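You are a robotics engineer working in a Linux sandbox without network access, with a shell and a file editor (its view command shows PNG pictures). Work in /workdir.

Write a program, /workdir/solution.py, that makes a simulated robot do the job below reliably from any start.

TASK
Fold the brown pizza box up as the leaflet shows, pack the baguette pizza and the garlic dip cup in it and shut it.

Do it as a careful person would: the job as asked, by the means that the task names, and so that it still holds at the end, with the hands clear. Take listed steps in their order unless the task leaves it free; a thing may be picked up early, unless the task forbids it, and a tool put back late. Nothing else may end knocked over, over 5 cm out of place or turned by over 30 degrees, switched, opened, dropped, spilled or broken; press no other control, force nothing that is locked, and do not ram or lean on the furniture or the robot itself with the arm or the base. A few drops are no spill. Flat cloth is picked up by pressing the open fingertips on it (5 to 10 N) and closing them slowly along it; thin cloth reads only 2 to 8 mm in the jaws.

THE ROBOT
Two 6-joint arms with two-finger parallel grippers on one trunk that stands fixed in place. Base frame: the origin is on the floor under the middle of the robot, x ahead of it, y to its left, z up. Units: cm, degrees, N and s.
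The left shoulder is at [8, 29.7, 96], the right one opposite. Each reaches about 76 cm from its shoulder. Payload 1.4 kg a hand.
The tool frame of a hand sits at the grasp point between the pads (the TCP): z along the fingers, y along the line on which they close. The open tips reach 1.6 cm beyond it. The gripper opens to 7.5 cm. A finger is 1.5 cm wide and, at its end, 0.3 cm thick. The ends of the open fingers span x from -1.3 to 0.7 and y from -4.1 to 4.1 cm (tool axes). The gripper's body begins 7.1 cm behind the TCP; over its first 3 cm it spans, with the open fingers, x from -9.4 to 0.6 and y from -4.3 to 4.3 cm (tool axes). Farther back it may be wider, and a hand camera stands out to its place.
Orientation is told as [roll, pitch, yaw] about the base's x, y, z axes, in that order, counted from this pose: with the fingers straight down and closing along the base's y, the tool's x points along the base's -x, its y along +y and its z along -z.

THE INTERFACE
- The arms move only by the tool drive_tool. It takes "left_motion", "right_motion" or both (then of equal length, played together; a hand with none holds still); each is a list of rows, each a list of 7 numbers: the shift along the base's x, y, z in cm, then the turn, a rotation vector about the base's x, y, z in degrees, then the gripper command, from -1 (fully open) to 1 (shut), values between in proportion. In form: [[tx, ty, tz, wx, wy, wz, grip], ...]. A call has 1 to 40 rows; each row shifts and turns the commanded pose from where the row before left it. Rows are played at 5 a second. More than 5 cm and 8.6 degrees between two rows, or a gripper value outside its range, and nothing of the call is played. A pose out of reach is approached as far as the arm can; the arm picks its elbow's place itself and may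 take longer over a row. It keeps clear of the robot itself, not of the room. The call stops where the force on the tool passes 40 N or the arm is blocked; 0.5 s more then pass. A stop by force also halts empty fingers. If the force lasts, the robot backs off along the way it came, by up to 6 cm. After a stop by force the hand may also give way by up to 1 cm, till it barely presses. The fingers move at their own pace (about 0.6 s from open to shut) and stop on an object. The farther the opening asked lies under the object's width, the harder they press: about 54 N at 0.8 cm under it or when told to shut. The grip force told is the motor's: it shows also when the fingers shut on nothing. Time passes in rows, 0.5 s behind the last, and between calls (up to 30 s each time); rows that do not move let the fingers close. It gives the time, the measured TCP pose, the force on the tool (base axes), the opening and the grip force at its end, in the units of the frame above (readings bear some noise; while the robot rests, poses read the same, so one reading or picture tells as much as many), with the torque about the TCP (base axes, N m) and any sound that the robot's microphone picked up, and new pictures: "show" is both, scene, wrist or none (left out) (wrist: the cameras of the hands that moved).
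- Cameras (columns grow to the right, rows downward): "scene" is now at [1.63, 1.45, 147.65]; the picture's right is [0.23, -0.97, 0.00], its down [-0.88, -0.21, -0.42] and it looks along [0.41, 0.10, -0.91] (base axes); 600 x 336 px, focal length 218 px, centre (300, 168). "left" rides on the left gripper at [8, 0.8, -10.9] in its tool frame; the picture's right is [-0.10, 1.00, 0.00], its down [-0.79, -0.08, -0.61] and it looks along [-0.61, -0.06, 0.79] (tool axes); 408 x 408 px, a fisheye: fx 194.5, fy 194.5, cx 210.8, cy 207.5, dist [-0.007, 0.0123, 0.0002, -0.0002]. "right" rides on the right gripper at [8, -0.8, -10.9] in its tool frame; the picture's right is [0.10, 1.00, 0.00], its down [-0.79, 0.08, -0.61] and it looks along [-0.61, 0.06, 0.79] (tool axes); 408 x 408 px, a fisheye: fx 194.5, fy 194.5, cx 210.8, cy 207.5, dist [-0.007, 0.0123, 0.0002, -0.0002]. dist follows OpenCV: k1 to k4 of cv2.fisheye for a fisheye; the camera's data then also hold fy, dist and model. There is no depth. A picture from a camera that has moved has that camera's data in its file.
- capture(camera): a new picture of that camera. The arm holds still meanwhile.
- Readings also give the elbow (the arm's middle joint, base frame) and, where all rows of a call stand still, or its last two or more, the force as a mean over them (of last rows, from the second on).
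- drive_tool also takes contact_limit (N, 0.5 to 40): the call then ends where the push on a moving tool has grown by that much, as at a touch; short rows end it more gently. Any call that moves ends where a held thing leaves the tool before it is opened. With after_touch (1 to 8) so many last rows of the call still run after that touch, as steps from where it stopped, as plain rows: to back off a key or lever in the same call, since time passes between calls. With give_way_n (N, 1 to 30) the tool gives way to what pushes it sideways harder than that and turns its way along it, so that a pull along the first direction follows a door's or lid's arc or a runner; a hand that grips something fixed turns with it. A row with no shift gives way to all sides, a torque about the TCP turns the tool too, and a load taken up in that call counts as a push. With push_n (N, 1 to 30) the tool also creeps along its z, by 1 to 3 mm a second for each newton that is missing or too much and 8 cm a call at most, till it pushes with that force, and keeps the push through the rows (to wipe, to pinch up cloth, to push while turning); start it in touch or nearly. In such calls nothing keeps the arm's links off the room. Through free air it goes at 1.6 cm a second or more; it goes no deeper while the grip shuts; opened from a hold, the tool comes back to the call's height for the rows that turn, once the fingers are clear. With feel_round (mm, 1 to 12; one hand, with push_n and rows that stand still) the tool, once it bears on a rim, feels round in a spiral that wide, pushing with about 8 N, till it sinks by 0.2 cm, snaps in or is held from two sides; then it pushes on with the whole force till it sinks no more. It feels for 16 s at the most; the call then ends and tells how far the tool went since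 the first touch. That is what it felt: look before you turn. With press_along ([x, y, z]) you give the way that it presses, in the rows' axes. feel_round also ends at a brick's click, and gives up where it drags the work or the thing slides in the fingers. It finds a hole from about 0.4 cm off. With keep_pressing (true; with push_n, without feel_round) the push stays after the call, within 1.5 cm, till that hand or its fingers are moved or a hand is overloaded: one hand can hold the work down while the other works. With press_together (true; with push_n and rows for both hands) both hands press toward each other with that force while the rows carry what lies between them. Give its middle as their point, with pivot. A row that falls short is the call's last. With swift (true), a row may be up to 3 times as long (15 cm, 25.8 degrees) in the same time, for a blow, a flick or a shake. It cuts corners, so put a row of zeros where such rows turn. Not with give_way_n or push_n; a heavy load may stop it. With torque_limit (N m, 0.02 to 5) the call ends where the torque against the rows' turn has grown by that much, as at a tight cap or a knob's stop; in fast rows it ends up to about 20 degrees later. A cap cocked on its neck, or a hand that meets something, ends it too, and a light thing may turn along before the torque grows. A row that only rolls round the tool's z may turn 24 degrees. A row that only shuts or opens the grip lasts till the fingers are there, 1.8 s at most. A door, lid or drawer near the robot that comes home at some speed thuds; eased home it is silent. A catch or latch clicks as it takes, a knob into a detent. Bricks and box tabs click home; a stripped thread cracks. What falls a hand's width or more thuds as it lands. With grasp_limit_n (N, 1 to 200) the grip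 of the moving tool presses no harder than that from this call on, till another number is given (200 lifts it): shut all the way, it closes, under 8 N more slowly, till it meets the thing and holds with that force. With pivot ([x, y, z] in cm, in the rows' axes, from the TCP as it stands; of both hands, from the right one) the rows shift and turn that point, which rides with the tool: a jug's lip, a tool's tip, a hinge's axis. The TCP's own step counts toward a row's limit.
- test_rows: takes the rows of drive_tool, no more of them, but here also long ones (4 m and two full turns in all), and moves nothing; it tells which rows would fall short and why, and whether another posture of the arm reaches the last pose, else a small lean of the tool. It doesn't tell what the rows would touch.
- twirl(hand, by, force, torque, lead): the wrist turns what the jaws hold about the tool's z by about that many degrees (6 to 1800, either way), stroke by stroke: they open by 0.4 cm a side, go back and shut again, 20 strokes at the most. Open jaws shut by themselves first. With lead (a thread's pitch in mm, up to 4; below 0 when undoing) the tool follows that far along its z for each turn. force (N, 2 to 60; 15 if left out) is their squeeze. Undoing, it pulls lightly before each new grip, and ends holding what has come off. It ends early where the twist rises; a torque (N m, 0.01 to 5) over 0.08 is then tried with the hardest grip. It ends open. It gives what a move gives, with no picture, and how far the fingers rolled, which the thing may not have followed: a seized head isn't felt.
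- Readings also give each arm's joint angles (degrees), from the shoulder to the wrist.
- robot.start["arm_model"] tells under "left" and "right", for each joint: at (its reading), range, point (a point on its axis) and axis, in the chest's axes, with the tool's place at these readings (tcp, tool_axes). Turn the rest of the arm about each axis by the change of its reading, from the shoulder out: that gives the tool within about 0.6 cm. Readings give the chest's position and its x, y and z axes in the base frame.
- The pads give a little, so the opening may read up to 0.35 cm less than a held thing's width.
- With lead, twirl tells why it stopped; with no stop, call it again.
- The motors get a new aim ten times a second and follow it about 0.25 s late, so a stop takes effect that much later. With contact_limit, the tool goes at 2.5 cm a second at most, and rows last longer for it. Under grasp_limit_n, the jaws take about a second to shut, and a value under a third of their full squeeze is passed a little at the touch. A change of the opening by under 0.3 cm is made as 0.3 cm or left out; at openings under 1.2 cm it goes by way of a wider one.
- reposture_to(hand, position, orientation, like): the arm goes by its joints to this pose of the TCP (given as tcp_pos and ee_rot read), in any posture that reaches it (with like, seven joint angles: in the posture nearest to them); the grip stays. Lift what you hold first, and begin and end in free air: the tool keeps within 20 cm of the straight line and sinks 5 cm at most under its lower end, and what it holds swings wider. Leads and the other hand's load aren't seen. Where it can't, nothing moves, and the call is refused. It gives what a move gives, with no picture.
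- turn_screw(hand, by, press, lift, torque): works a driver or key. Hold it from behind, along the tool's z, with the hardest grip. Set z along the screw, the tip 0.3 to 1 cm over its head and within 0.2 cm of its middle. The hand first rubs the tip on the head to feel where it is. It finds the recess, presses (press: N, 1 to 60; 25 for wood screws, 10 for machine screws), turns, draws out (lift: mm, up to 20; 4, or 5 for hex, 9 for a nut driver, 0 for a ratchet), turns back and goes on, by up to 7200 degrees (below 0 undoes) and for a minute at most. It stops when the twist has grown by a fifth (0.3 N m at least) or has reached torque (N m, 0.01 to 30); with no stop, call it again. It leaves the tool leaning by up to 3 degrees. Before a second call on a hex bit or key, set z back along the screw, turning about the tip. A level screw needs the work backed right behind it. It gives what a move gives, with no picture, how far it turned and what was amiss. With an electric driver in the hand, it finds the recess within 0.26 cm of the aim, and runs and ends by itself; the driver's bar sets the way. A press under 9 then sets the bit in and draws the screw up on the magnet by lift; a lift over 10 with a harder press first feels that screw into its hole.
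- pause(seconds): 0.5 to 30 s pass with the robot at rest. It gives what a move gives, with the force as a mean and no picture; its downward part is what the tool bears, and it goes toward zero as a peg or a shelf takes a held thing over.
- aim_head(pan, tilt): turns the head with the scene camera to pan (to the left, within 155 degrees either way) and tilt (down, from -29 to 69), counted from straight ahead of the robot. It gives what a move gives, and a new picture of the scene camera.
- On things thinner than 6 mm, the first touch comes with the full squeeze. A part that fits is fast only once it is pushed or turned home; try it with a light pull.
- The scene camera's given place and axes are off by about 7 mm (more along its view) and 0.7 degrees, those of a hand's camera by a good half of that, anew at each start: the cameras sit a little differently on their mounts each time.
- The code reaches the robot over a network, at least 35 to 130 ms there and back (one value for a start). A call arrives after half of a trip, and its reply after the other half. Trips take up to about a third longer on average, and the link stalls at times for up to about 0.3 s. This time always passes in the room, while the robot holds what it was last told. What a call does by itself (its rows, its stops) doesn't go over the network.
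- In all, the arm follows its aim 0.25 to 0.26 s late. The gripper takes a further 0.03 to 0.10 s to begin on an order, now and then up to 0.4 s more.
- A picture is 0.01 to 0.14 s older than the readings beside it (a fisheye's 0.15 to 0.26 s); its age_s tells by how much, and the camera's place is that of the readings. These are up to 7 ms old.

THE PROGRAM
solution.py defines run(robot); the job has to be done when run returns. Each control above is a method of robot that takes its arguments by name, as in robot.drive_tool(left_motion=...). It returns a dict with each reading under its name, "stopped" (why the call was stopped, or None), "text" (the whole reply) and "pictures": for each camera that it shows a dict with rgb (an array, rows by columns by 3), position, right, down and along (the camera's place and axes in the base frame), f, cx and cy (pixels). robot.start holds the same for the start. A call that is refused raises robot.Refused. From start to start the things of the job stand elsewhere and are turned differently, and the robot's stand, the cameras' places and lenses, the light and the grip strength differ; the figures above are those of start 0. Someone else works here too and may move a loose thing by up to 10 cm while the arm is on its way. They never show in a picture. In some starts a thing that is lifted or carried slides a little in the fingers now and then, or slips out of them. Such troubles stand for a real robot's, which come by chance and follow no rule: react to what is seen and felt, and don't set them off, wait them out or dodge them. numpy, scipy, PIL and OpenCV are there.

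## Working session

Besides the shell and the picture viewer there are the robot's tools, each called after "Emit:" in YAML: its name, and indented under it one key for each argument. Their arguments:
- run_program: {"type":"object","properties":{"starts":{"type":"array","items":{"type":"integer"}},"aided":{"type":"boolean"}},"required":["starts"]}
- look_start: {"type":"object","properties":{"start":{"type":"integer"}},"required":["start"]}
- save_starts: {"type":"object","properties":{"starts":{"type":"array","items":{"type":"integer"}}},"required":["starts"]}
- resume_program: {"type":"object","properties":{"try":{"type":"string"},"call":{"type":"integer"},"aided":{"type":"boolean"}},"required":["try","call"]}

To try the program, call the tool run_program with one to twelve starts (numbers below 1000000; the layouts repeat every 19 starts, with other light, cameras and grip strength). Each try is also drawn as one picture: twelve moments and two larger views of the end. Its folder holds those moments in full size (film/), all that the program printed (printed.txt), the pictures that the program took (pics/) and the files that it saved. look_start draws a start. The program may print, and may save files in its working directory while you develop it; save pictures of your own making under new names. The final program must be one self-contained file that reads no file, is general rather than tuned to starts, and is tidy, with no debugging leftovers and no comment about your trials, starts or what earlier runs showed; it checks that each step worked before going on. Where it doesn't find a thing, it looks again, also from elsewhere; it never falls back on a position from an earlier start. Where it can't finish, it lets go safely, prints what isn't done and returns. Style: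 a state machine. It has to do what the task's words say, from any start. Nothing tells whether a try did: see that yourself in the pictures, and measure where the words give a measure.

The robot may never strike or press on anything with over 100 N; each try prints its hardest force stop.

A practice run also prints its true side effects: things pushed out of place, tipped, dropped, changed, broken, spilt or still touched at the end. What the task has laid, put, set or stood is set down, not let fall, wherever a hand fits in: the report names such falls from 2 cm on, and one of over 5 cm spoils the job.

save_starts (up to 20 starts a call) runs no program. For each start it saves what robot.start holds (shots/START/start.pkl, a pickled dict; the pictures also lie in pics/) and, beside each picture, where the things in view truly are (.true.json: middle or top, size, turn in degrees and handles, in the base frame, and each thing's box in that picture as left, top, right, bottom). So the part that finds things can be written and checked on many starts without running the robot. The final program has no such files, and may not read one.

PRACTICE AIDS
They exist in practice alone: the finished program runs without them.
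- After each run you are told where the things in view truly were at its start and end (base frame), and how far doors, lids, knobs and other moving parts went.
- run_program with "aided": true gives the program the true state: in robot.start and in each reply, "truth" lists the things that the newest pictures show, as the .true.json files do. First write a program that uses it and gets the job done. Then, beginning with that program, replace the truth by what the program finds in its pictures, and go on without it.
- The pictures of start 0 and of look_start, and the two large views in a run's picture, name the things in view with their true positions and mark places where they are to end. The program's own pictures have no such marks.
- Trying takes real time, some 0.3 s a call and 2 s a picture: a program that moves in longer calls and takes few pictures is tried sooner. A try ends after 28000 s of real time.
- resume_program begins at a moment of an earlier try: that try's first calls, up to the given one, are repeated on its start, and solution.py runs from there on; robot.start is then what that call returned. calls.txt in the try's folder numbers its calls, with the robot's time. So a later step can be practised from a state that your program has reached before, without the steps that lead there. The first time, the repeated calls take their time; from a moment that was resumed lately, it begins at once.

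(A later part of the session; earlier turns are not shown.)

```bash
cd /workdir && cat src/b_arm.py; cat /tmp/reach2.py; cat devkit.py; cat mk.sh; cat off.py
```

```text
# ---------------------------------------------------------------- the arms

SHOULDER = {'left': np.array([6., 30., 96.]), 'right': np.array([6., -30., 96.])}
UPPER, FORE, FORE_BEND, WRIST, HAND_LEN, HAND_OFF = 26.4, 25.22, 13.76, 7.4, 16.62, 4.41
JOINT_STIFFNESS = np.radians([80., 80, 80, 10, 10, 10])  # N m per degree
TIP, OPEN = 1.6, 7.5
FINGERS_DOWN = np.diag([-1., 1, -1])
CAMERA_AT = np.array([8., 0, -10.9])
SHUT_FINGERS = np.array([(x, s * (.3 + .28 * up), -up) for up in np.arange(0, 4.5, .25)
                         for x in np.linspace(.6, -.6 - .9 * up, 4) for s in (-1, 1)])  # their hull, from the tip
Links = namedtuple('Links', 'tool axes points')


def other(hand):
    return HANDS[hand == 'left']


def joints_of(hand, T):
    """The six joint angles for a tool pose; out of reach, the arm is stretched."""
    R = T[:3, :3]
    W = T[:3, 3] - R @ [HAND_OFF, 0, HAND_LEN] - SHOULDER[hand]
    q1 = atan(W[1], W[0])
    out, side = np.array([cos(q1), sin(q1), 0]), np.array([-sin(q1), cos(q1), 0])
    across = R[:, 2] @ side
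    d = unit(R[:, 2] - across * side)
    k = cross(d, side)
    J = W - WRIST * d - 2 * out
    span = np.hypot(J @ out, J[2])
    bend = np.degrees(np.arccos(np.clip((span ** 2 - UPPER ** 2 - FORE ** 2) / (2 * UPPER * FORE), -1, 1)))
    q2 = atan(J @ out, J[2]) - atan(FORE * sin(bend), UPPER + FORE * cos(bend))
    q3 = bend + FORE_BEND
    q4 = 180 - atan(d @ out, -d[2]) - q2 - q3
    q5 = np.degrees(np.arcsin(np.clip(across, -1, 1)))
    q6 = atan(R[:, 1] @ k, -R[:, 0] @ k)
    return np.array([q1, q2, q3, q4, q5, q6])


def leeway(q):
    """The least margin to a joint's limit or to the stretched elbow."""
    return min(q[2] - FORE_BEND - 8, 175 - q[2], 88 - abs(q[3]), 88 - abs(q[4]), 118 - abs(q[5]))


def links_of(hand, q):
    """The tool pose and the joints' axes at these joint angles."""
    out, side = np.array([cos(q[0]), sin(q[0]), 0]), np.array([-sin(q[0]), cos(q[0]), 0])
    fore, pitch = q[1] + q[2] - FORE_BEND, 180 - q[1] - q[2] - q[3]
    S = SHOULDER[hand] + 2 * out
    E = S + UPPER * (sin(q[1]) * out + cos(q[1]) * Z)
    J = E + FORE * (sin(fore) * out + cos(fore) * Z)
    d = sin(pitch) * out - cos(pitch) * Z
    W, k = J + WRIST * d, cross(d, side)
    z = cos(q[4]) * d + sin(q[4]) * side
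    x = -cos(q[5]) * k + sin(q[5]) * cross(k, z)
    tool = frame(np.array([x, cross(z, x), z]).T, W + HAND_OFF * x + HAND_LEN * z)
    return Links(tool, np.array([Z, side, side, side, k, z]), np.array([SHOULDER[hand], S, E, J, W, W]))


def torques(links, force, at):
    return (np.cross(at - links.points, force) * links.axes).sum(1) / 100


def weight_torques(links):
    _, S, E, J, W, _ = links.points
    total = np.zeros(6)
    for weight, at, carried_by in ((10, place(links.tool, [-3.5, 0, -12]), 6), (4, W, 4),
                                   (10, (E + 2 * J) / 3, 3), (15, (S + 2 * E) / 3, 2)):
        total[:carried_by] += torques(links, -weight * Z, at)[:carried_by]
    return total


class Arm:
    """Relates where the tool is read to where it truly is.

    The errors are six joint offsets, the mount's tilt (2) and shift (3), the give of the elbow and of the
    wrist under load, the turn (3) and shift (3) of the camera, and six offsets that hold only near one posture.
    """
    USUAL = np.r_[np.zeros(11), .2, .45, np.zeros(12)]
    SPREAD = np.r_[1, 1.5, 1.5, 3, 2, 2, 1, 1, 1, .7, .5, .15, .25, .35, .35, .35, .25, .25, .45, .15, .15, .2, .4, .4, .4]
    CAMERA, PASSING = slice(13, 19), slice(19, 25)

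    def __init__(self, hand):
        self.hand = hand
        self.errors = self.USUAL.copy()

    def _mount(self, errors):
        S = SHOULDER[self.hand]
        return frame(np.eye(3), S) @ nudge(np.r_[errors[6:8], 0, errors[8:11]]) @ frame(np.eye(3), -S)

    @staticmethod
    def _give(errors):
        return np.array([0, 0, errors[11], errors[12], errors[12], errors[12]])

    def true_pose(self, read, load=0., errors=None):
        errors = self.errors if errors is None else errors
        q = joints_of(self.hand, read)
        links = links_of(self.hand, q)
        sag = self._give(errors) * (weight_torques(links) + load)
        bent = links_of(self.hand, q + errors[:6] + errors[self.PASSING] + sag).tool
        return self._mount(errors) @ bent @ inverse(links.tool) @ read

    def command(self, T, force=None, at=None):
        """Joint angles to ask for so that the tool is truly at T and exerts `force` at the point `at`."""
        back = inverse(self._mount(self.errors))
        q = joints_of(self.hand, back @ T)
        links, give = links_of(self.hand, q), self._give(self.errors)
        q = q - self.errors[:6] - self.errors[self.PASSING] - give * weight_torques(links)
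        if force is not None:
            q = q + torques(links, force, place(back, at)) * (1 / JOINT_STIFFNESS + give)
        return q


def placed_balls(pose, balls):
    return np.c_[place(pose, balls[:, :3]), balls[:, 3]]


def hand_balls(width):
    """Spheres (x, y, z, radius) in the tool's frame that cover the gripper and its camera."""
    balls = [(x, y, -7.8, 1.3) for x in (-8.2, -5.7, -3.1, -.5) for y in (-3.2, -1.1, 1.1, 3.2)]
    balls += [(-4.4, 0, z, 3.2) for z in (-10.5, -13, -15.5)]
    balls += [(x, 0, -12, .9) for x in (0, 1.5, 3, 4.5, 6)] + [(8.6, 0, -11.8, 2.2)]
    finger = ((-.7, 1.1, -5.8, 1.4), (-3, 1.1, -5.8, 1.4), (-5.3, 1.1, -5.8, 1.4), (-7.8, 1.1, -6.2, 1.5),
              (-.4, .8, -3.4, 1), (-2.2, .8, -3.4, 1), (-4, .7, -3.6, .9), (-.2, .5, -1.6, .7),
              (-1.4, .5, -1.6, .7), (-2.5, .5, -1.9, .6), (0, .3, -.2, .5), (-1.2, .3, -.2, .5), (0, .15, 1.1, .4))
    balls += [(x, s * (width / 2 + y), z, r) for s in (-1, 1) for x, y, z, r in finger]
    return np.array(balls)


def arm_balls(hand, q, width):
    """Spheres over the hand and wrist, and spheres over the upper arm and forearm."""
    links = links_of(hand, q)
    _, S, E, J, W, _ = links.points
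    side, k = links.axes[1], links.axes[4]
    wrist = [[*(J + 1.5 * side), 4], [*(J - 1.5 * side), 4], [*(W + 3.5 * k), 3.8], [*(W + 8 * k), 4.2], [*W, 3.6]]
    knee = E + 6 * (sin(q[1] + q[2] - 90) * cross(side, Z) + cos(q[1] + q[2] - 90) * Z)
    t = np.linspace(0, 1, 6)[:, None]
    return (np.vstack([placed_balls(links.tool, hand_balls(width)), wrist]),
            np.vstack([np.c_[S + t * (E - S), 4.5 + 1.5 * t], np.c_[knee + t * (J - knee), 5.2 - 1.4 * t]]))


def body_gap(hand, q, width):
    """How far the hand is from the zone that the robot keeps free round its platform, mast and upper arm."""
    balls, arm = arm_balls(hand, q, width)
    platform = np.hypot(np.maximum(balls[:, 0] - 16.5, 0), np.maximum(balls[:, 2] - 89, 0))
    mast = np.hypot(balls[:, 0], balls[:, 1]) - 13
    return min((np.minimum(platform, mast) - balls[:, 3]).min(), gap(balls[:-5], arm[:6])) - .9


def gap(A, B):
    return (cdist(A[:, :3], B[:, :3]) - A[:, None, 3] - B[None, :, 3]).min(initial=99.)


Goal = namedtuple('Goal', 'pose width force at', defaults=[None] * 4)


class Body:
    """Drives the two arms to true poses and keeps the newest readings."""

    def __init__(self, robot):
        self.robot, self.reading = robot, robot.start
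        self.arms = {hand: Arm(hand) for hand in HANDS}
        self.aim = {hand: self.read_pose(hand) for hand in HANDS}
        self.opening = {hand: min(self.width(hand), OPEN) for hand in HANDS}
        self.clicks = 0

    def read_pose(self, hand):
        R = Rotation.from_euler('xyz', self.reading[hand + '_ee_rot'], degrees=True).as_matrix()
        return frame(R @ FINGERS_DOWN, self.reading[hand + '_tcp_pos'])

    def load(self, hand):
        return (joints_of(hand, self.read_pose(hand)) - joints_of(hand, self.aim[hand])) * JOINT_STIFFNESS

    def pose(self, hand):
        return self.arms[hand].true_pose(self.read_pose(hand), self.load(hand))

    def joints(self, hand):
        return joints_of(hand, self.pose(hand))

    def balls(self, hand):
        return np.vstack(arm_balls(hand, self.joints(hand), self.width(hand)))

    def width(self, hand):
        return self.reading[hand + '_gripper_width']

    def squeeze(self, hand):
        return self.reading[hand + '_grasp_force']

    def _row(self, hand, step):
        return [*map(float, step), float(np.clip(1 - 2 * self.opening[hand] / OPEN, -1, 1))]

    def _rows_to(self, hand, aim, speed, spin):
        step = step_between(self.aim[hand], aim)
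        n = int(max(np.linalg.norm(step[:3]) / speed, np.linalg.norm(step[3:]) / spin)) + 1
        self.aim[hand] = aim
        return [self._row(hand, step / n)] * n

    def _play(self, hand, rows, **options):
        """Tells whether all the rows were played."""
        for first in range(0, len(rows), 40):
            self.reading = self.robot.drive_tool(**{hand + '_motion': rows[first:first + 40]}, **options)
            self._listen()
            short = HANDS if self.reading['stopped'] else [hand] * (hand + ' hand out of reach' in self.reading['text'])
            self.aim.update({each: self.read_pose(each) for each in short})
            if short:
                return False
        return True

    def move(self, hand, *goals, speed=2., spin=7., wait=0, **options):
        """Takes the hand through the goals, and tells whether it got to the last."""
        rows, idle, braced = [], other(hand), self.aim[other(hand)]
        for goal in goals:
            if goal.width is not None:
                self.opening[hand] = goal.width
            aim = self.aim[hand]
            if goal.pose is not None:
                aim = links_of(hand, self.arms[hand].command(goal.pose, goal.force, goal.at)).tool
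            rows += self._rows_to(hand, aim, speed, spin)
        if self._play(hand, rows + [self._row(hand, np.zeros(6))] * wait, **options):
            return True
        if apart(self.aim[idle], braced)[0] > .7:  # a stop slackens the other arm too
            self._play(idle, self._rows_to(idle, braced, 1., 4.))
        return False

    def strayed(self, hand):
        """In free air: tells whether the tool rests off its aim, and then counts on from where it is."""
        shift, spin = apart(self.aim[hand], self.read_pose(hand))
        if shift < .7 and spin < 2.2:
            return False
        self.aim[hand] = self.read_pose(hand)
        return True

    def pause(self, seconds):
        self.reading = self.robot.pause(seconds=seconds)
        self._listen()

    def _listen(self):
        self.clicks += sum(line.count('click') for line in self.reading['text'].split('\n') if line.startswith('heard'))

    def aim_head(self, pan, tilt):
        self.reading = self.robot.aim_head(pan=pan, tilt=tilt)
import sys; sys.path.insert(0,'/tmp'); sys.path.insert(0,'.')
from reach import *
job=first_pack('runs/088_start89'); sc=job.scene; sc.clutter=NOTHING; sc.food={}
for x,y,yaw in ((36,15,2),(40,15,2),(45,16,-1),(45,12,10),(39,21,-2),(39,20,15),(38,8,0)):
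    sc.box=frame(turn(Z,yaw),[x,y,74]); obst=sc.obstacles(LID); print('BOX',x,y,yaw)
    for name,flip,tilts in (('wing+',1,(-20,-10,0)),('wing-',-1,(22,32,42,52))):
        for tilt in tilts:
            e=lambda a,bs: min(min(job.mover.ease('left',[Goal(pose(sc,name,a,b,tilt,flip,4.3,1.8),3.)],obst),1) for b in bs)*10
            A=(40,50,60,70,80,90,100)
            print(f'  {name} {tilt:3d} roll',' '.join(f'{e(a,(0,30,60,95)):3.0f}' for a in A),'  squeeze',' '.join(f'{e(a,(-40,-20,0)):3.0f}' for a in A))

# ---- dev only
import pickle, os, builtins, time
def print(*a): builtins.print(*a,file=open('log.txt','a'))
f2=lambda a,n=2: ' '.join(f'{x:.{n}f}' for x in np.ravel(a))
SHORT={'left side':'side-','right side':'side+','left front ear':'fear-','right front ear':'fear+','left back ear':'bear-','right back ear':'bear+','front wall':'front','wall top':'top','inner wall':'inner','back wall':'back','lid':'lid','left lid wing':'wing-','right lid wing':'wing+','lid flap':'flap'}
class Spy:
    """wraps the robot: counts calls, keeps truth, prints oddities"""
    def __init__(s,robot,n=0):
        s.r=robot; s.n=n; s.Refused=robot.Refused; s.start=robot.start; s.ang={}; s.T={}; s.t=0; s.take(robot.start)
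    def take(s,r):
        t=r.get('truth') or []; s.t=r.get('t',s.t)
        if isinstance(t,dict): t=t['things']
        for a in t:
            n=a['name'].replace('brown pizza box ',''); s.T[n]=a
            if n in SHORT: s.ang[SHORT[n]]=a['now']
    def box(s):
        b=s.T.get('brown pizza box')
        return frame(turn(Z,b['yaw']),[*b['centre'][:2],74]) if b else np.eye(4)
    def __getattr__(s,k):
        f=getattr(s.r,k)
        def g(**a):
            B=s.box(); r=f(**a); s.n+=1; s.take(r); d=step_between(B,s.box())
            if np.hypot(*d[:2])>.4 or abs(d[5])>2: print(f'  #{s.n} box moved',f2(d[[0,1,5]],1))
            for l in r.get('text','').split('\n'):
                if k!='capture' and l and not l.startswith(('t:','left_','right_','chest','head','left joints','right joints','stops so','picture')): print(f'  #{s.n} !',l[:110])
            return r
        return g
SPY=None
_observe=Sight.observe
def observe(self,shot,*a,**k):
    before=self.state.copy(),self.doubt.copy(),dict(self.postures); t=time.time()
    ok=_observe(self,shot,*a,**k); s=SPY
    if s is None: return ok
    v=shot.view
    if KEEP: pickle.dump(dict(pic=v.lens,camera=v.camera,rest=shot[1:],before=before,after=self.state.copy(),mounts=self.mounts,ang=dict(s.ang),T=dict(s.T),food=dict(self.scene.food)),open(f'shot_{s.n:04d}.pkl','wb'))
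    d=step_between(s.box(),self.scene.box)
    off=' '.join(f'{n}={self.scene.angles[n]:.0f}/{s.ang[n]:.0f}~{self.spread(n):.0f}' for n in s.ang if abs(self.scene.angles[n]-s.ang[n])>3)
    if VERBOSE or not ok or off!=getattr(self,'off',''): print(f'  #{s.n} see {v.camera[0]} {"ok" if ok else "NO"}',f2(d[[0,1,2,5]],1) if s.T else '',off)
    self.off=off
    return ok
Sight.observe=observe; KEEP=True; VERBOSE=True
def state(keys=None):
    s=SPY; old=vars(s).get('old',{}); s.old=dict(s.ang)
    keys=keys.split() if keys else [k for k,v in s.ang.items() if abs(v-old.get(k,0))>1.5]
    return f"#{s.n} "+' '.join(f'{k}={s.ang[k]:.0f}' for k in keys)
def wrap(cls,name,before=None,after=None):
    f=getattr(cls,name)
    def g(self,*a,**k):
        if before: before(self,*a,**k)
        r=f(self,*a,**k)
        if after: after(self,r,*a,**k)
        return r
    setattr(cls,name,g)
def xyy(T): return f2([T[0,3],T[1,3],atan(T[1,0],T[0,0])],1)
wrap(Worker,'slide',lambda s,st: print('SLIDE',xyy(s.scene.box),'->',xyy(st)),lambda s,r,st: print('  slid',xyy(s.scene.box)))
wrap(Worker,'plan_slide',None,lambda s,r,st: print('  slide from',xyy(s.scene.box),r and (r.hand,f2(r.move.grip[:2,3],0),f2(r.move.grip[:3,1],1),f2(r.move.grip[:3,2],1))))
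def foodtruth(n):
    t=SPY.T.get({'cup':'garlic dip cup','baguette':'baguette pizza'}[n]); return f2([*t['centre'],t['yaw'],t['tilt']],1) if t else ''
wrap(Worker,'pick',lambda s,h,n,c: print('CARRY',h,n,xyy(c.start),'->',xyy(c.end),'true',foodtruth(n)))
wrap(Worker,'see_food',None,lambda s,r,h,n,**k: print(f'  #{SPY.n} food',n,k or '',r is not None and xyy(r),'true',foodtruth(n)))
wrap(Worker,'check_held',lambda s,h,n: print(f'  #{SPY.n} held',h,s.body.width(h),s.body.squeeze(h),f2(s.body.pose(h)[:3,2],1),'true',foodtruth(n)))
wrap(Stroke,'anchor',None,lambda s,r,p,w: print(f'STROKE #{SPY.n} t{SPY.t:.0f} from {s.bend:.0f} end {s.end:.0f}',f2(s.choices,1),f'inset {s.inset:.2f} z {s.tip[2]-s.crease[2]:.2f} skew {s.skew:.1f}'))
wrap(Stroke,'feel',None,lambda s,r,p,w: print(f'  felt {s.inset:.2f}'))
wrap(Stroke,'gain',lambda s: vars(s).get('told') or (print('  ->',state()),setattr(s,'told',1)))
def save(tag,job):
    body=job.body; r,rd=body.robot,body.reading; body.robot=body.reading=None
    class P(pickle.Pickler):
        def reducer_override(self,o):
            if isinstance(o,type) and o.__name__ in globals() and globals()[o.__name__] is o: return eval,('__import__("builtins").CLASSES["%s"]'%o.__name__,)
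            return NotImplemented
    P(open(f'state_{SPY.n}.pkl','wb')).dump((SPY.n,SPY.ang,SPY.T,tag,job)); body.robot,body.reading=r,rd
    print(f'=== {tag} at #{SPY.n} t={SPY.t:.0f}',state())
def begin(robot,run=None):
    global SPY,JOB
    SPY=Spy(robot); builtins.CLASSES=globals()
    if robot.start['t']==0: JOB=Job(SPY); return JOB,'survey'
    def miss(r):
        j=pickle.load(open(f'/workdir/runs/{r[0]}/state_{r[1]}.pkl','rb'))[4]
        return sum(np.linalg.norm(j.body.aim[h][:3,3]-robot.start[h+'_tcp_pos']) for h in HANDS)+abs(float([l.split()[1] for l in open(f'/workdir/runs/{r[0]}/calls.txt') if l.split()[0]==str(r[1])][0])-robot.start['t'])/5
    if isinstance(run,list): run=min(run,key=miss)
    SPY.n,SPY.ang,SPY.T,tag,JOB=pickle.load(open(f'/workdir/runs/{run[0]}/state_{run[1]}.pkl','rb')); SPY.take(SPY.start)
    vars(JOB).setdefault("misses",Counter()); JOB.body.robot,JOB.body.reading=SPY,SPY.start; vars(JOB.scene).setdefault('packed',set(getattr(JOB,'packed',())))
    return JOB,tag
class Until(Exception): pass
def go(robot,until,run=None):
    job,st=begin(robot,run)
    def after(s,r):
        save(r,s)
        if r==until!='done': raise Until
    for n in STEPS+('recover',): wrap(Job,n,None,after)
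    try: job.work(st); print('END',f't={SPY.t:.0f}',state(' '.join(SPY.ang)))
    except Until: pass
    except Exception as e: oops(e); return None
    return job
def away(): SPY.aim_head(pan=150,tilt=-25)
def oops(e):
    import traceback
    print('CRASH',repr(e),' < '.join(f'{f.name}: {f.line[:70]}' for f in traceback.extract_tb(e.__traceback__)[::-1][:3]))
wrap(Folder,'sweep_ear',None,lambda s,r,e,*a: print('EAR',e,state()))
import re
ROLLING=[0]
wrap(Folder,'roll_over',lambda s: ROLLING.__setitem__(0,1))
wrap(Folder,'press_tabs',None,lambda s,r: ROLLING.__setitem__(0,0))
def _tell(b,r,h,*a,**k):
    if ROLLING[0] and JOB.holding and JOB.step=='roll_front':
        T=inverse(SPY.box())@b.pose(h)
        print('   R',h[0],re.sub('[a-z+-]+=','',state('front top inner')),'|',re.sub(r'#\S+|[a-z+-]+=','',state('side+ side- fear+ fear-')),'tip',f2(place(T,[0,0,TIP]),1),'lean',f2(atan(T[1,2],-T[2,2]),0),'w',b.width(h),b.squeeze(h),'F',f2(b.force(h),0),'c',b.clicks)
wrap(Body,'_play',None,_tell)
wrap(Folder,'plan_ridge',None,lambda s,r,av,l,*a: l<0 and print('  RIDGE',a,r and r.move.spot[0]))
_hold=Worker.hold
def hold(self,o):
    try: return _hold(self,o)
    except Setback as e: print('  hold:',e); raise
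Worker.hold=hold
def _shut_tell(b,r,h,*a,**k):
    if SHUTTING[0] and (JOB.holding or SHUTTING[0]>1):
        SHUTTING[0]=2; B=SPY.box(); T=inverse(B)@b.pose('left'); H=inverse(B)@b.pose('right'); w=b.width('left')
        tips=sorted([place(T,[0,s*w/2,TIP]) for s in (-1,1)],key=lambda p:p[1])
        print('   S',h[0],re.sub('[a-z+-]+=','',state('back lid flap')),'box',xyy(B),'front',f2(tips[0],1),'rear',f2(tips[1][1:],1),'sq',b.squeeze('left'),'F',f2(b.force('left'),0),'| hold',f2(place(H,[0,0,TIP]),1),'F',f2(b.force('right'),0))
SHUTTING=[0]
wrap(Folder,'shut_lid',lambda s: SHUTTING.__setitem__(0,1),lambda s,r: SHUTTING.__setitem__(0,0))
wrap(Body,'_play',None,_shut_tell)
_reconsider=Sight.reconsider
def reconsider(self,shot,g):
    global SPY
    s,SPY=SPY,None; before=self.state.copy(),self.doubt.copy(),dict(self.postures)
    ok=_reconsider(self,shot,g); SPY=s; v=shot.view
    pickle.dump(dict(pic=v.lens,camera=v.camera,rest=shot[1:],before=before,after=self.state.copy(),mounts=self.mounts,ang=dict(s.ang),T=dict(s.T),food=dict(self.scene.food)),open(f'shot_{s.n:04d}.pkl','wb'))
    print(f'  #{s.n} find',ok,f2(step_between(s.box(),self.scene.box)[[0,1,2,5]],1),' '.join(f'{n}={self.scene.angles[n]:.0f}/{s.ang[n]:.0f}' for n in s.ang if abs(self.scene.angles[n]-s.ang[n])>4 and n not in self.locked))
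    return ok
Sight.reconsider=reconsider
EARING=[None]
wrap(Folder,'sweep_ear',lambda s,e,*a: EARING.__setitem__(0,e),lambda s,r,*a: EARING.__setitem__(0,None))
def _ear_tell(b,r,h,*a,**k):
    e=EARING[0]
    if e and TELL_EARS and JOB.holding and h not in JOB.holding:
        T=inverse(SPY.box())@b.pose(h)
        print('   E',h[0],state(e+' side'+e[-1]),'est',f2([JOB.scene.angles[e],JOB.scene.angles['side'+e[-1]]],0),'tip',f2(place(T,[0,0,TIP]),1),'z',f2(T[:3,2],2),'x',f2(T[:3,0],1),'F',f2(b.force(h),0))
wrap(Body,'_play',None,_ear_tell); TELL_EARS=False
wrap(Worker,'reseat',None,lambda s,r,h: print('  reseat',f2(s.holding[h].spot,1),'bears',f2(s.holding[h].bearing(s.body.pose(h)),1)))
Body.force=lambda s,h: np.array(s.reading[h+'_force'])
#!/bin/sh
cat src/*.py devkit.py "$@" > solution.py && python3 -c "import solution"
import glob,sys,time,json,pickle
exec(''.join(open(f).read() for f in sorted(glob.glob('src/*.py'))))
f2=lambda a,n=2: ' '.join(f'{x:.{n}f}' for x in np.ravel(a))
class R:
    start=pickle.load(open('shots/0/start.pkl','rb'))
def load(f,when='after'):
    d=pickle.load(open(f,'rb')); b=Body(R); sc=Scene(); S=Sight(b,sc); S.mounts=d['mounts']
    S.state,S.doubt,S.postures=d['before']; sc.food=d['food']
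    if when=='after': S.state=d['after']
    S._publish(); return S,Shot(View(d['camera'],d['pic']),*d['rest']),d
def grid(ims,cols,name='view/a.png'):
    H=max(i.shape[0] for i in ims);W=max(i.shape[1] for i in ims)
    ims=[np.pad(np.uint8(i),((0,H-i.shape[0]+2),(0,W-i.shape[1]+2),(0,0))) for i in ims]
    while len(ims)%cols: ims.append(ims[0]*0)
    cv2.imwrite(name,np.vstack([np.hstack(ims[i:i+cols]) for i in range(0,len(ims),cols)])[...,::-1])
def overlay(S,sh,d,state=None,scale=2.2,half=110,at=None):
    state=S.state if state is None else state
    panel,_,outer,px,nm=S._edges(sh,state); im=d['pic']['rgb']; im=np.clip(im*(215/np.percentile(im,90)),0,255).astype(np.uint8)
    c=np.int32(sh.view.project(S.camera(sh,state),place(S._box(state),at))) if at is not None else np.array([210,125])
    c=np.clip(c,half,np.array(im.shape[1::-1])-half); o=c-half
    im=cv2.resize(im[o[1]:o[1]+2*half,o[0]:o[0]+2*half],None,fx=scale,fy=scale,interpolation=cv2.INTER_CUBIC)
    for p,k in zip(px,outer): cv2.circle(im,tuple(np.int32((p-o+.5)*scale)),1,(0,0,255) if k else (255,0,0),-1)
    return np.ascontiguousarray(im[::-1,::-1]) if sh.view.camera!='scene' else im
def with_truth(S,d):
    x=S.state.copy()
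    for n,a in d['ang'].items(): x[4+HINGES.index(n)]=a
    return x
def state(f):
    import builtins; builtins.CLASSES=globals()
    n,ang,T,tag,job=pickle.load(open(f,'rb')); job.body.reading=R.start; vars(job.scene).setdefault('packed',set(getattr(job,'packed',()))); return job
def why(job,hand,goals,obstacles):
    arm=job.body.arms[hand]; out=[]
    for g in goals:
        free=arm.command(g.pose); loaded=free if g.force is None else arm.command(g.pose,g.force,g.at); q=joints_of(hand,g.pose)
        hp,ap=arm_balls(hand,q,g.width); B=np.vstack([hp,ap]); bulky=B[B[:,3]>1]
        out.append(f'[L{min(leeway(free),leeway(loaded)):.0f} b{abs(loaded-free).max():.0f} o{gap(B,obstacles):.1f} t{(bulky[:,2]-bulky[:,3]).min()-job.scene.table:.1f}]')
    return ' '.join(out)
def failed(k):
    job=Job(R); v,x=pickle.load(open(f'/tmp/fail{k}.pkl','rb')); job.sight.state=x; job.sight._publish(); vars(job.scene).update(v); return job
```

```bash
cd /workdir && sed -n 200,340p src/m_work.py; cat /tmp/reach.py; cat r.py; cat S; cat M; cat ed.py
```

```text
            self.body.move(hand, slide.landing()[0], speed=2.5)
            if self.body.move(hand, *slide.landing()[1:], speed=.7, wait=1):
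                self.body.move(hand, *slide.drawing(), speed=1, spin=2, wait=2)
            self.body.move(hand, *slide.leaving(), wait=1)
            self.sight.box_may_move(1 + shift / 10, 2 + spin / 5, slide.box_at(1))
            if not self.look('scene') and not self.look(hand):
                raise Setback('lost sight of the box')
            self.look(hand)

    def stations(self, count=180):
        """Places for the box, the nearest to its present one first."""
        here = self.scene.box
        return Layout(self.scene).stations(np.r_[here[:2, 3], atan(here[1, 0], here[0, 0])], count)

    def tend_bench(self):
        """Makes room again if somebody has moved the box or the food."""
        self.spot_food(self.sight.shoot('scene'))
        layout = Layout(self.scene)
        if layout.in_the_way(self.scene.box, 1.5) or layout.borne(self.scene.box) < -.5:
            for station in self.stations()[:1]:
                self.slide(station)

    def station_for(self, planner, least, count):
        """One of the `count` nearest places at which the planner finds a move with that ease."""
        here = self.scene.box
        try:
            for self.scene.box in self.stations(count)[::count // 60]:
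                if not self.near_enough(here, self.scene.box, 1.4) and planner(least):
                    return self.scene.box
            return None
        finally:
            self.scene.box = here

    def planned(self, planner):
        """The planner's choice; if the arms cannot do it here, the box is first slid to where they can."""
        self.tend_bench()
        for _ in range(3):
            plan = planner(0.)
            if plan:
                return plan
            station = self.station_for(planner, .35, 180)
            station = self.station_for(planner, .05, 600) if station is None else station
            if station is None:
                break
            self.slide(station)
        raise Setback('the arms cannot reach for the next move')

    # Carrying food

    def clear(self, station):
        """Sets aside the food that is in the way of the work at this station."""
        for _ in range(4):
            for name in Layout(self.scene).in_the_way(station):
                self.find_closely(name)
            moves = Layout(self.scene).clearing(station)[1]
            if not moves:
                return
            self.bring(*moves[0])

    def plan_carry(self, name, places):
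        """The best way to take a food to one of the places, each given with its cost."""
        scene, start = self.scene, self.scene.food[name]
        snug = np.vstack([scene.box_balls(), scene.food_balls([name])])
        ends = [(end, cost + apart(start, end)[1] / 400) for pose, cost in places[:12] + places[12::len(places) // 12 + 1]
                for yaw in range(0, 360, 180 if name == 'baguette' else 30) for end in [pose @ frame(turn(Z, yaw), 0 * Z)]]
        options = [Option(hand, Carry(name, start, end, grasp), cost + extra) for hand in HANDS for grasp, cost in grasps(name)
                   if self.mover.ease(hand, [Goal(start @ grasp, OPEN)], scene.clutter, 0, snug) > 0 for end, extra in ends]
        return self.mover.choose(options, scene.clutter, snug)

    def bring(self, name, places):
        """Carries a food to one of the places or, if no one grip does for that, nearer."""
        option = self.plan_carry(name, places) or self.plan_carry(name, Layout(self.scene).nearer(name))
        if option is None:
            raise Setback('no way to carry the ' + name)
        self.mover.make_way(option)
        self.pick(option.hand, name, option.move)
        self.put(option.hand, name, option.move)

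    def pick(self, hand, name, carry):
        self.mover.travel(hand, carry.hover().pose, OPEN)
        seen = self.see_food(hand, name)
        if seen is None or apart(carry.start, seen)[0] > 2 or apart(carry.start, seen)[1] > 12:
            raise Setback('the %s has been moved' % name)
        carry.start = seen
        self.body.move(hand, carry.hover(), carry.at(seen, OPEN, 2.5))
        if not self.body.move(hand, carry.taking(), speed=.8, wait=1):
            raise Setback('the fingers do not get round the ' + name)
        self.body.move(hand, Goal(width=carry.food.grip), wait=12, grasp_limit_n=carry.food.squeeze)
        for _ in range(3):
            if self.body.width(hand) > carry.food.grip + .65:  # the fingertips drag on the table
                carry.grasp = lifted(carry.grasp, .4)
                self.body.move(hand, carry.at(seen, carry.food.grip), wait=12, grasp_limit_n=carry.food.squeeze)
        self.check_held(hand, name)

    def put(self, hand, name, carry):
        """Sets the held food down at the carry's end or, if it cannot get there or the box has gone from there, where it lay."""
        scene, body, box, grasp = self.scene, self.body, self.scene.box, carry.grasp
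        width, squeeze = body.width(hand), body.squeeze(hand)
        for end in (carry.end, carry.end, carry.end, carry.start, carry.start):
            packing = over_floor(box, end)
            carry = Carry(name, body.pose(hand) @ inverse(carry.grasp), end, carry.grasp)
            arrived = body.move(hand, *carry.carrying(scene.obstacles([name])), speed=1.5, spin=6, wait=2)
            self.check_held(hand, name)
            if body.squeeze(hand) < .6 * squeeze or body.width(hand) < width - .15:
                carry.grasp = lifted(grasp, Carry.SAG)  # it has slid down, and must not be pressed on to the floor
            scene.food[name] = held = body.pose(hand) @ inverse(carry.grasp)
            if arrived and (not packing or self.sees_box(hand) and self.near_enough(box, scene.box, 1.25)):
                break
        seen = self.see_food(hand, name, held=True)  # it may have slid along the fingers
        if seen is not None and apart(held, seen)[0] < 4:
            carry.grasp = inverse(seen) @ body.pose(hand)
        body.move(hand, carry.at(carry.end, lift=held[2, 3] - carry.end[2, 3]), carry.setting(), speed=.8, wait=2)
        body.move(hand, *carry.leaving(), wait=1)
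        scene.food[name] = carry.end
        self.see_food(hand, name)

    def check_held(self, hand, name):
        if self.body.squeeze(hand) < .6 or self.body.width(hand) > FOOD[name].width + .3:
            self.body.move(hand, Goal(width=OPEN), wait=4)
            del self.scene.food[name]
            raise Setback('the %s is not in the fingers' % name)

    # Leaving off

    def withdraw(self):
        """Lifts both hands off the work and takes them out of the way."""
        self.let_go()
        for hand in HANDS:
            pose = self.body.pose(hand)
            if pose[2, 3] < self.scene.table + 10:
                self.body.move(hand, Goal(lifted(pose, self.scene.table + 10 - pose[2, 3])), wait=2)
        for hand in HANDS * 2:  # one may be in the other's way at first
            with suppress(Setback):
                self.mover.park(hand)
import sys; sys.path.insert(0,'.')
from off import *
import re
def first_pack(d):
    n=[re.search(r'#(\d+)',l)[1] for l in open(d+'/log.txt') if l.startswith('=== pack')][0]
    return state(f'{d}/state_{n}.pkl')
def lidframe(scene,opened):
    lid=3+max(opened-40,0)/5
    return scene.box@panel_frames({**scene.angles,'back':opened-lid,'lid':lid})['lid']
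def pose(scene,name,opened,bend,tilt,flip,along,r):
    f=FLAPS[name]; out=np.array([*f.outward,0.]); d=-Y if name!='flap' else X
    w=cos(bend)*out+sin(bend)*Z; n=cos(bend)*Z-sin(bend)*out
    z=cos(tilt)*d-sin(tilt)*w; x=-flip*(cos(tilt)*w+sin(tilt)*d)
    tip=np.array([*f.middle,CARD/2])-along*d+r*w
    return lidframe(scene,opened)@frame(np.array([x,cross(z,x),z]).T,tip-TIP*z)
if __name__=='__main__':
  for d in ['runs/088_start85','runs/088_start86','runs/088_start89']:
    job=first_pack(d); sc=job.scene; print(d,f2([sc.box[0,3],sc.box[1,3],atan(sc.box[1,0],sc.box[0,0])],1))
    obst=sc.obstacles(LID)
    for name,flip,tilts,along,bends in (('wing+',1,(0,15,30),4.5,(-45,-25,0,30,60,90,110)),('wing-',-1,(42,52,62,75),3,(-45,-25,0,30,60,90,110)),('flap',1,(45,65,90),0,(20,50,80,105,125)),('flap',-1,(45,65,90),0,(20,50,80,105,125))):
        for tilt in tilts:
            print(name,flip,tilt,' | '.join(f'a{a}: '+' '.join(f"{min(job.mover.ease('left',[Goal(pose(sc,name,a,b,tilt,flip,along,1.6),2.)],obst),1)*10:3.0f}" for b in bends) for a in (25,40,60,85)))
VERBOSE=False
def run(robot):
    go(robot,'done')
#!/usr/bin/env python3
import sys,glob,re,os
run=sys.argv[1] if len(sys.argv)>1 else sorted(os.listdir('runs'))[-1][:3]
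for d in sorted(glob.glob(f'runs/{run}_*'),key=lambda s:int(s.split('start')[1])):
    L=open(d+'/log.txt').read().split('\n'); out=[]; sliding=False; n=0; e=0
    for l in L:
        if l.startswith('SLIDE'): sliding=True
        if l.startswith('  slid '): sliding=False
        n+=l.startswith('STROKE'); e+=l.startswith('EAR')
        if l.startswith('==='):
            sliding=False
            if n: out.append(f'{n}s'); n=0
        elif re.match(r'[a-z_]+: ',l) or l.startswith(('CRASH','Not done')): out.append('\n    '+l[:230])
        elif l.startswith('END'): out.append('\n    '+re.sub(r' (side|fear|bear|front|top|inner)\S*','',l))
        elif 'box moved' in l and not sliding:
            v=[abs(float(x)) for x in l.split()[3:]]
            if max(v[:2])>1.5 or v[2]>5: out.append('['+l.strip()+']')
        elif ' ! ' in l and 'heard: click' not in l and 'held thing' not in l: out.append('['+l.strip()[:60]+']')
    print(d[5:],' '.join(out))
#!/bin/sh
export OMP_NUM_THREADS=1 OPENBLAS_NUM_THREADS=1
python3 mock.py $1 0 2 4 6 8 10 12 14 16 18 > /tmp/m0 2>&1 & python3 mock.py $1 1 3 5 7 9 11 13 15 17 > /tmp/m1 2>&1; wait; cat /tmp/m0 /tmp/m1 | cut -c1-260
import glob as _g
def _f(f): return _g.glob('src/'+f+'*')[0]
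def sub(f,a,b,n=1):
    s=open(_f(f)).read(); assert s.count(a)>=1,(f,a); open(_f(f),'w').write(s.replace(a,b) if n==0 else s.replace(a,b,n))
def cut(f,a,b,new):
    s=open(_f(f)).read(); i=s.index(a); j=s.index(b,i) if b else len(s); open(_f(f),'w').write(s[:i]+new+s[j:])
```

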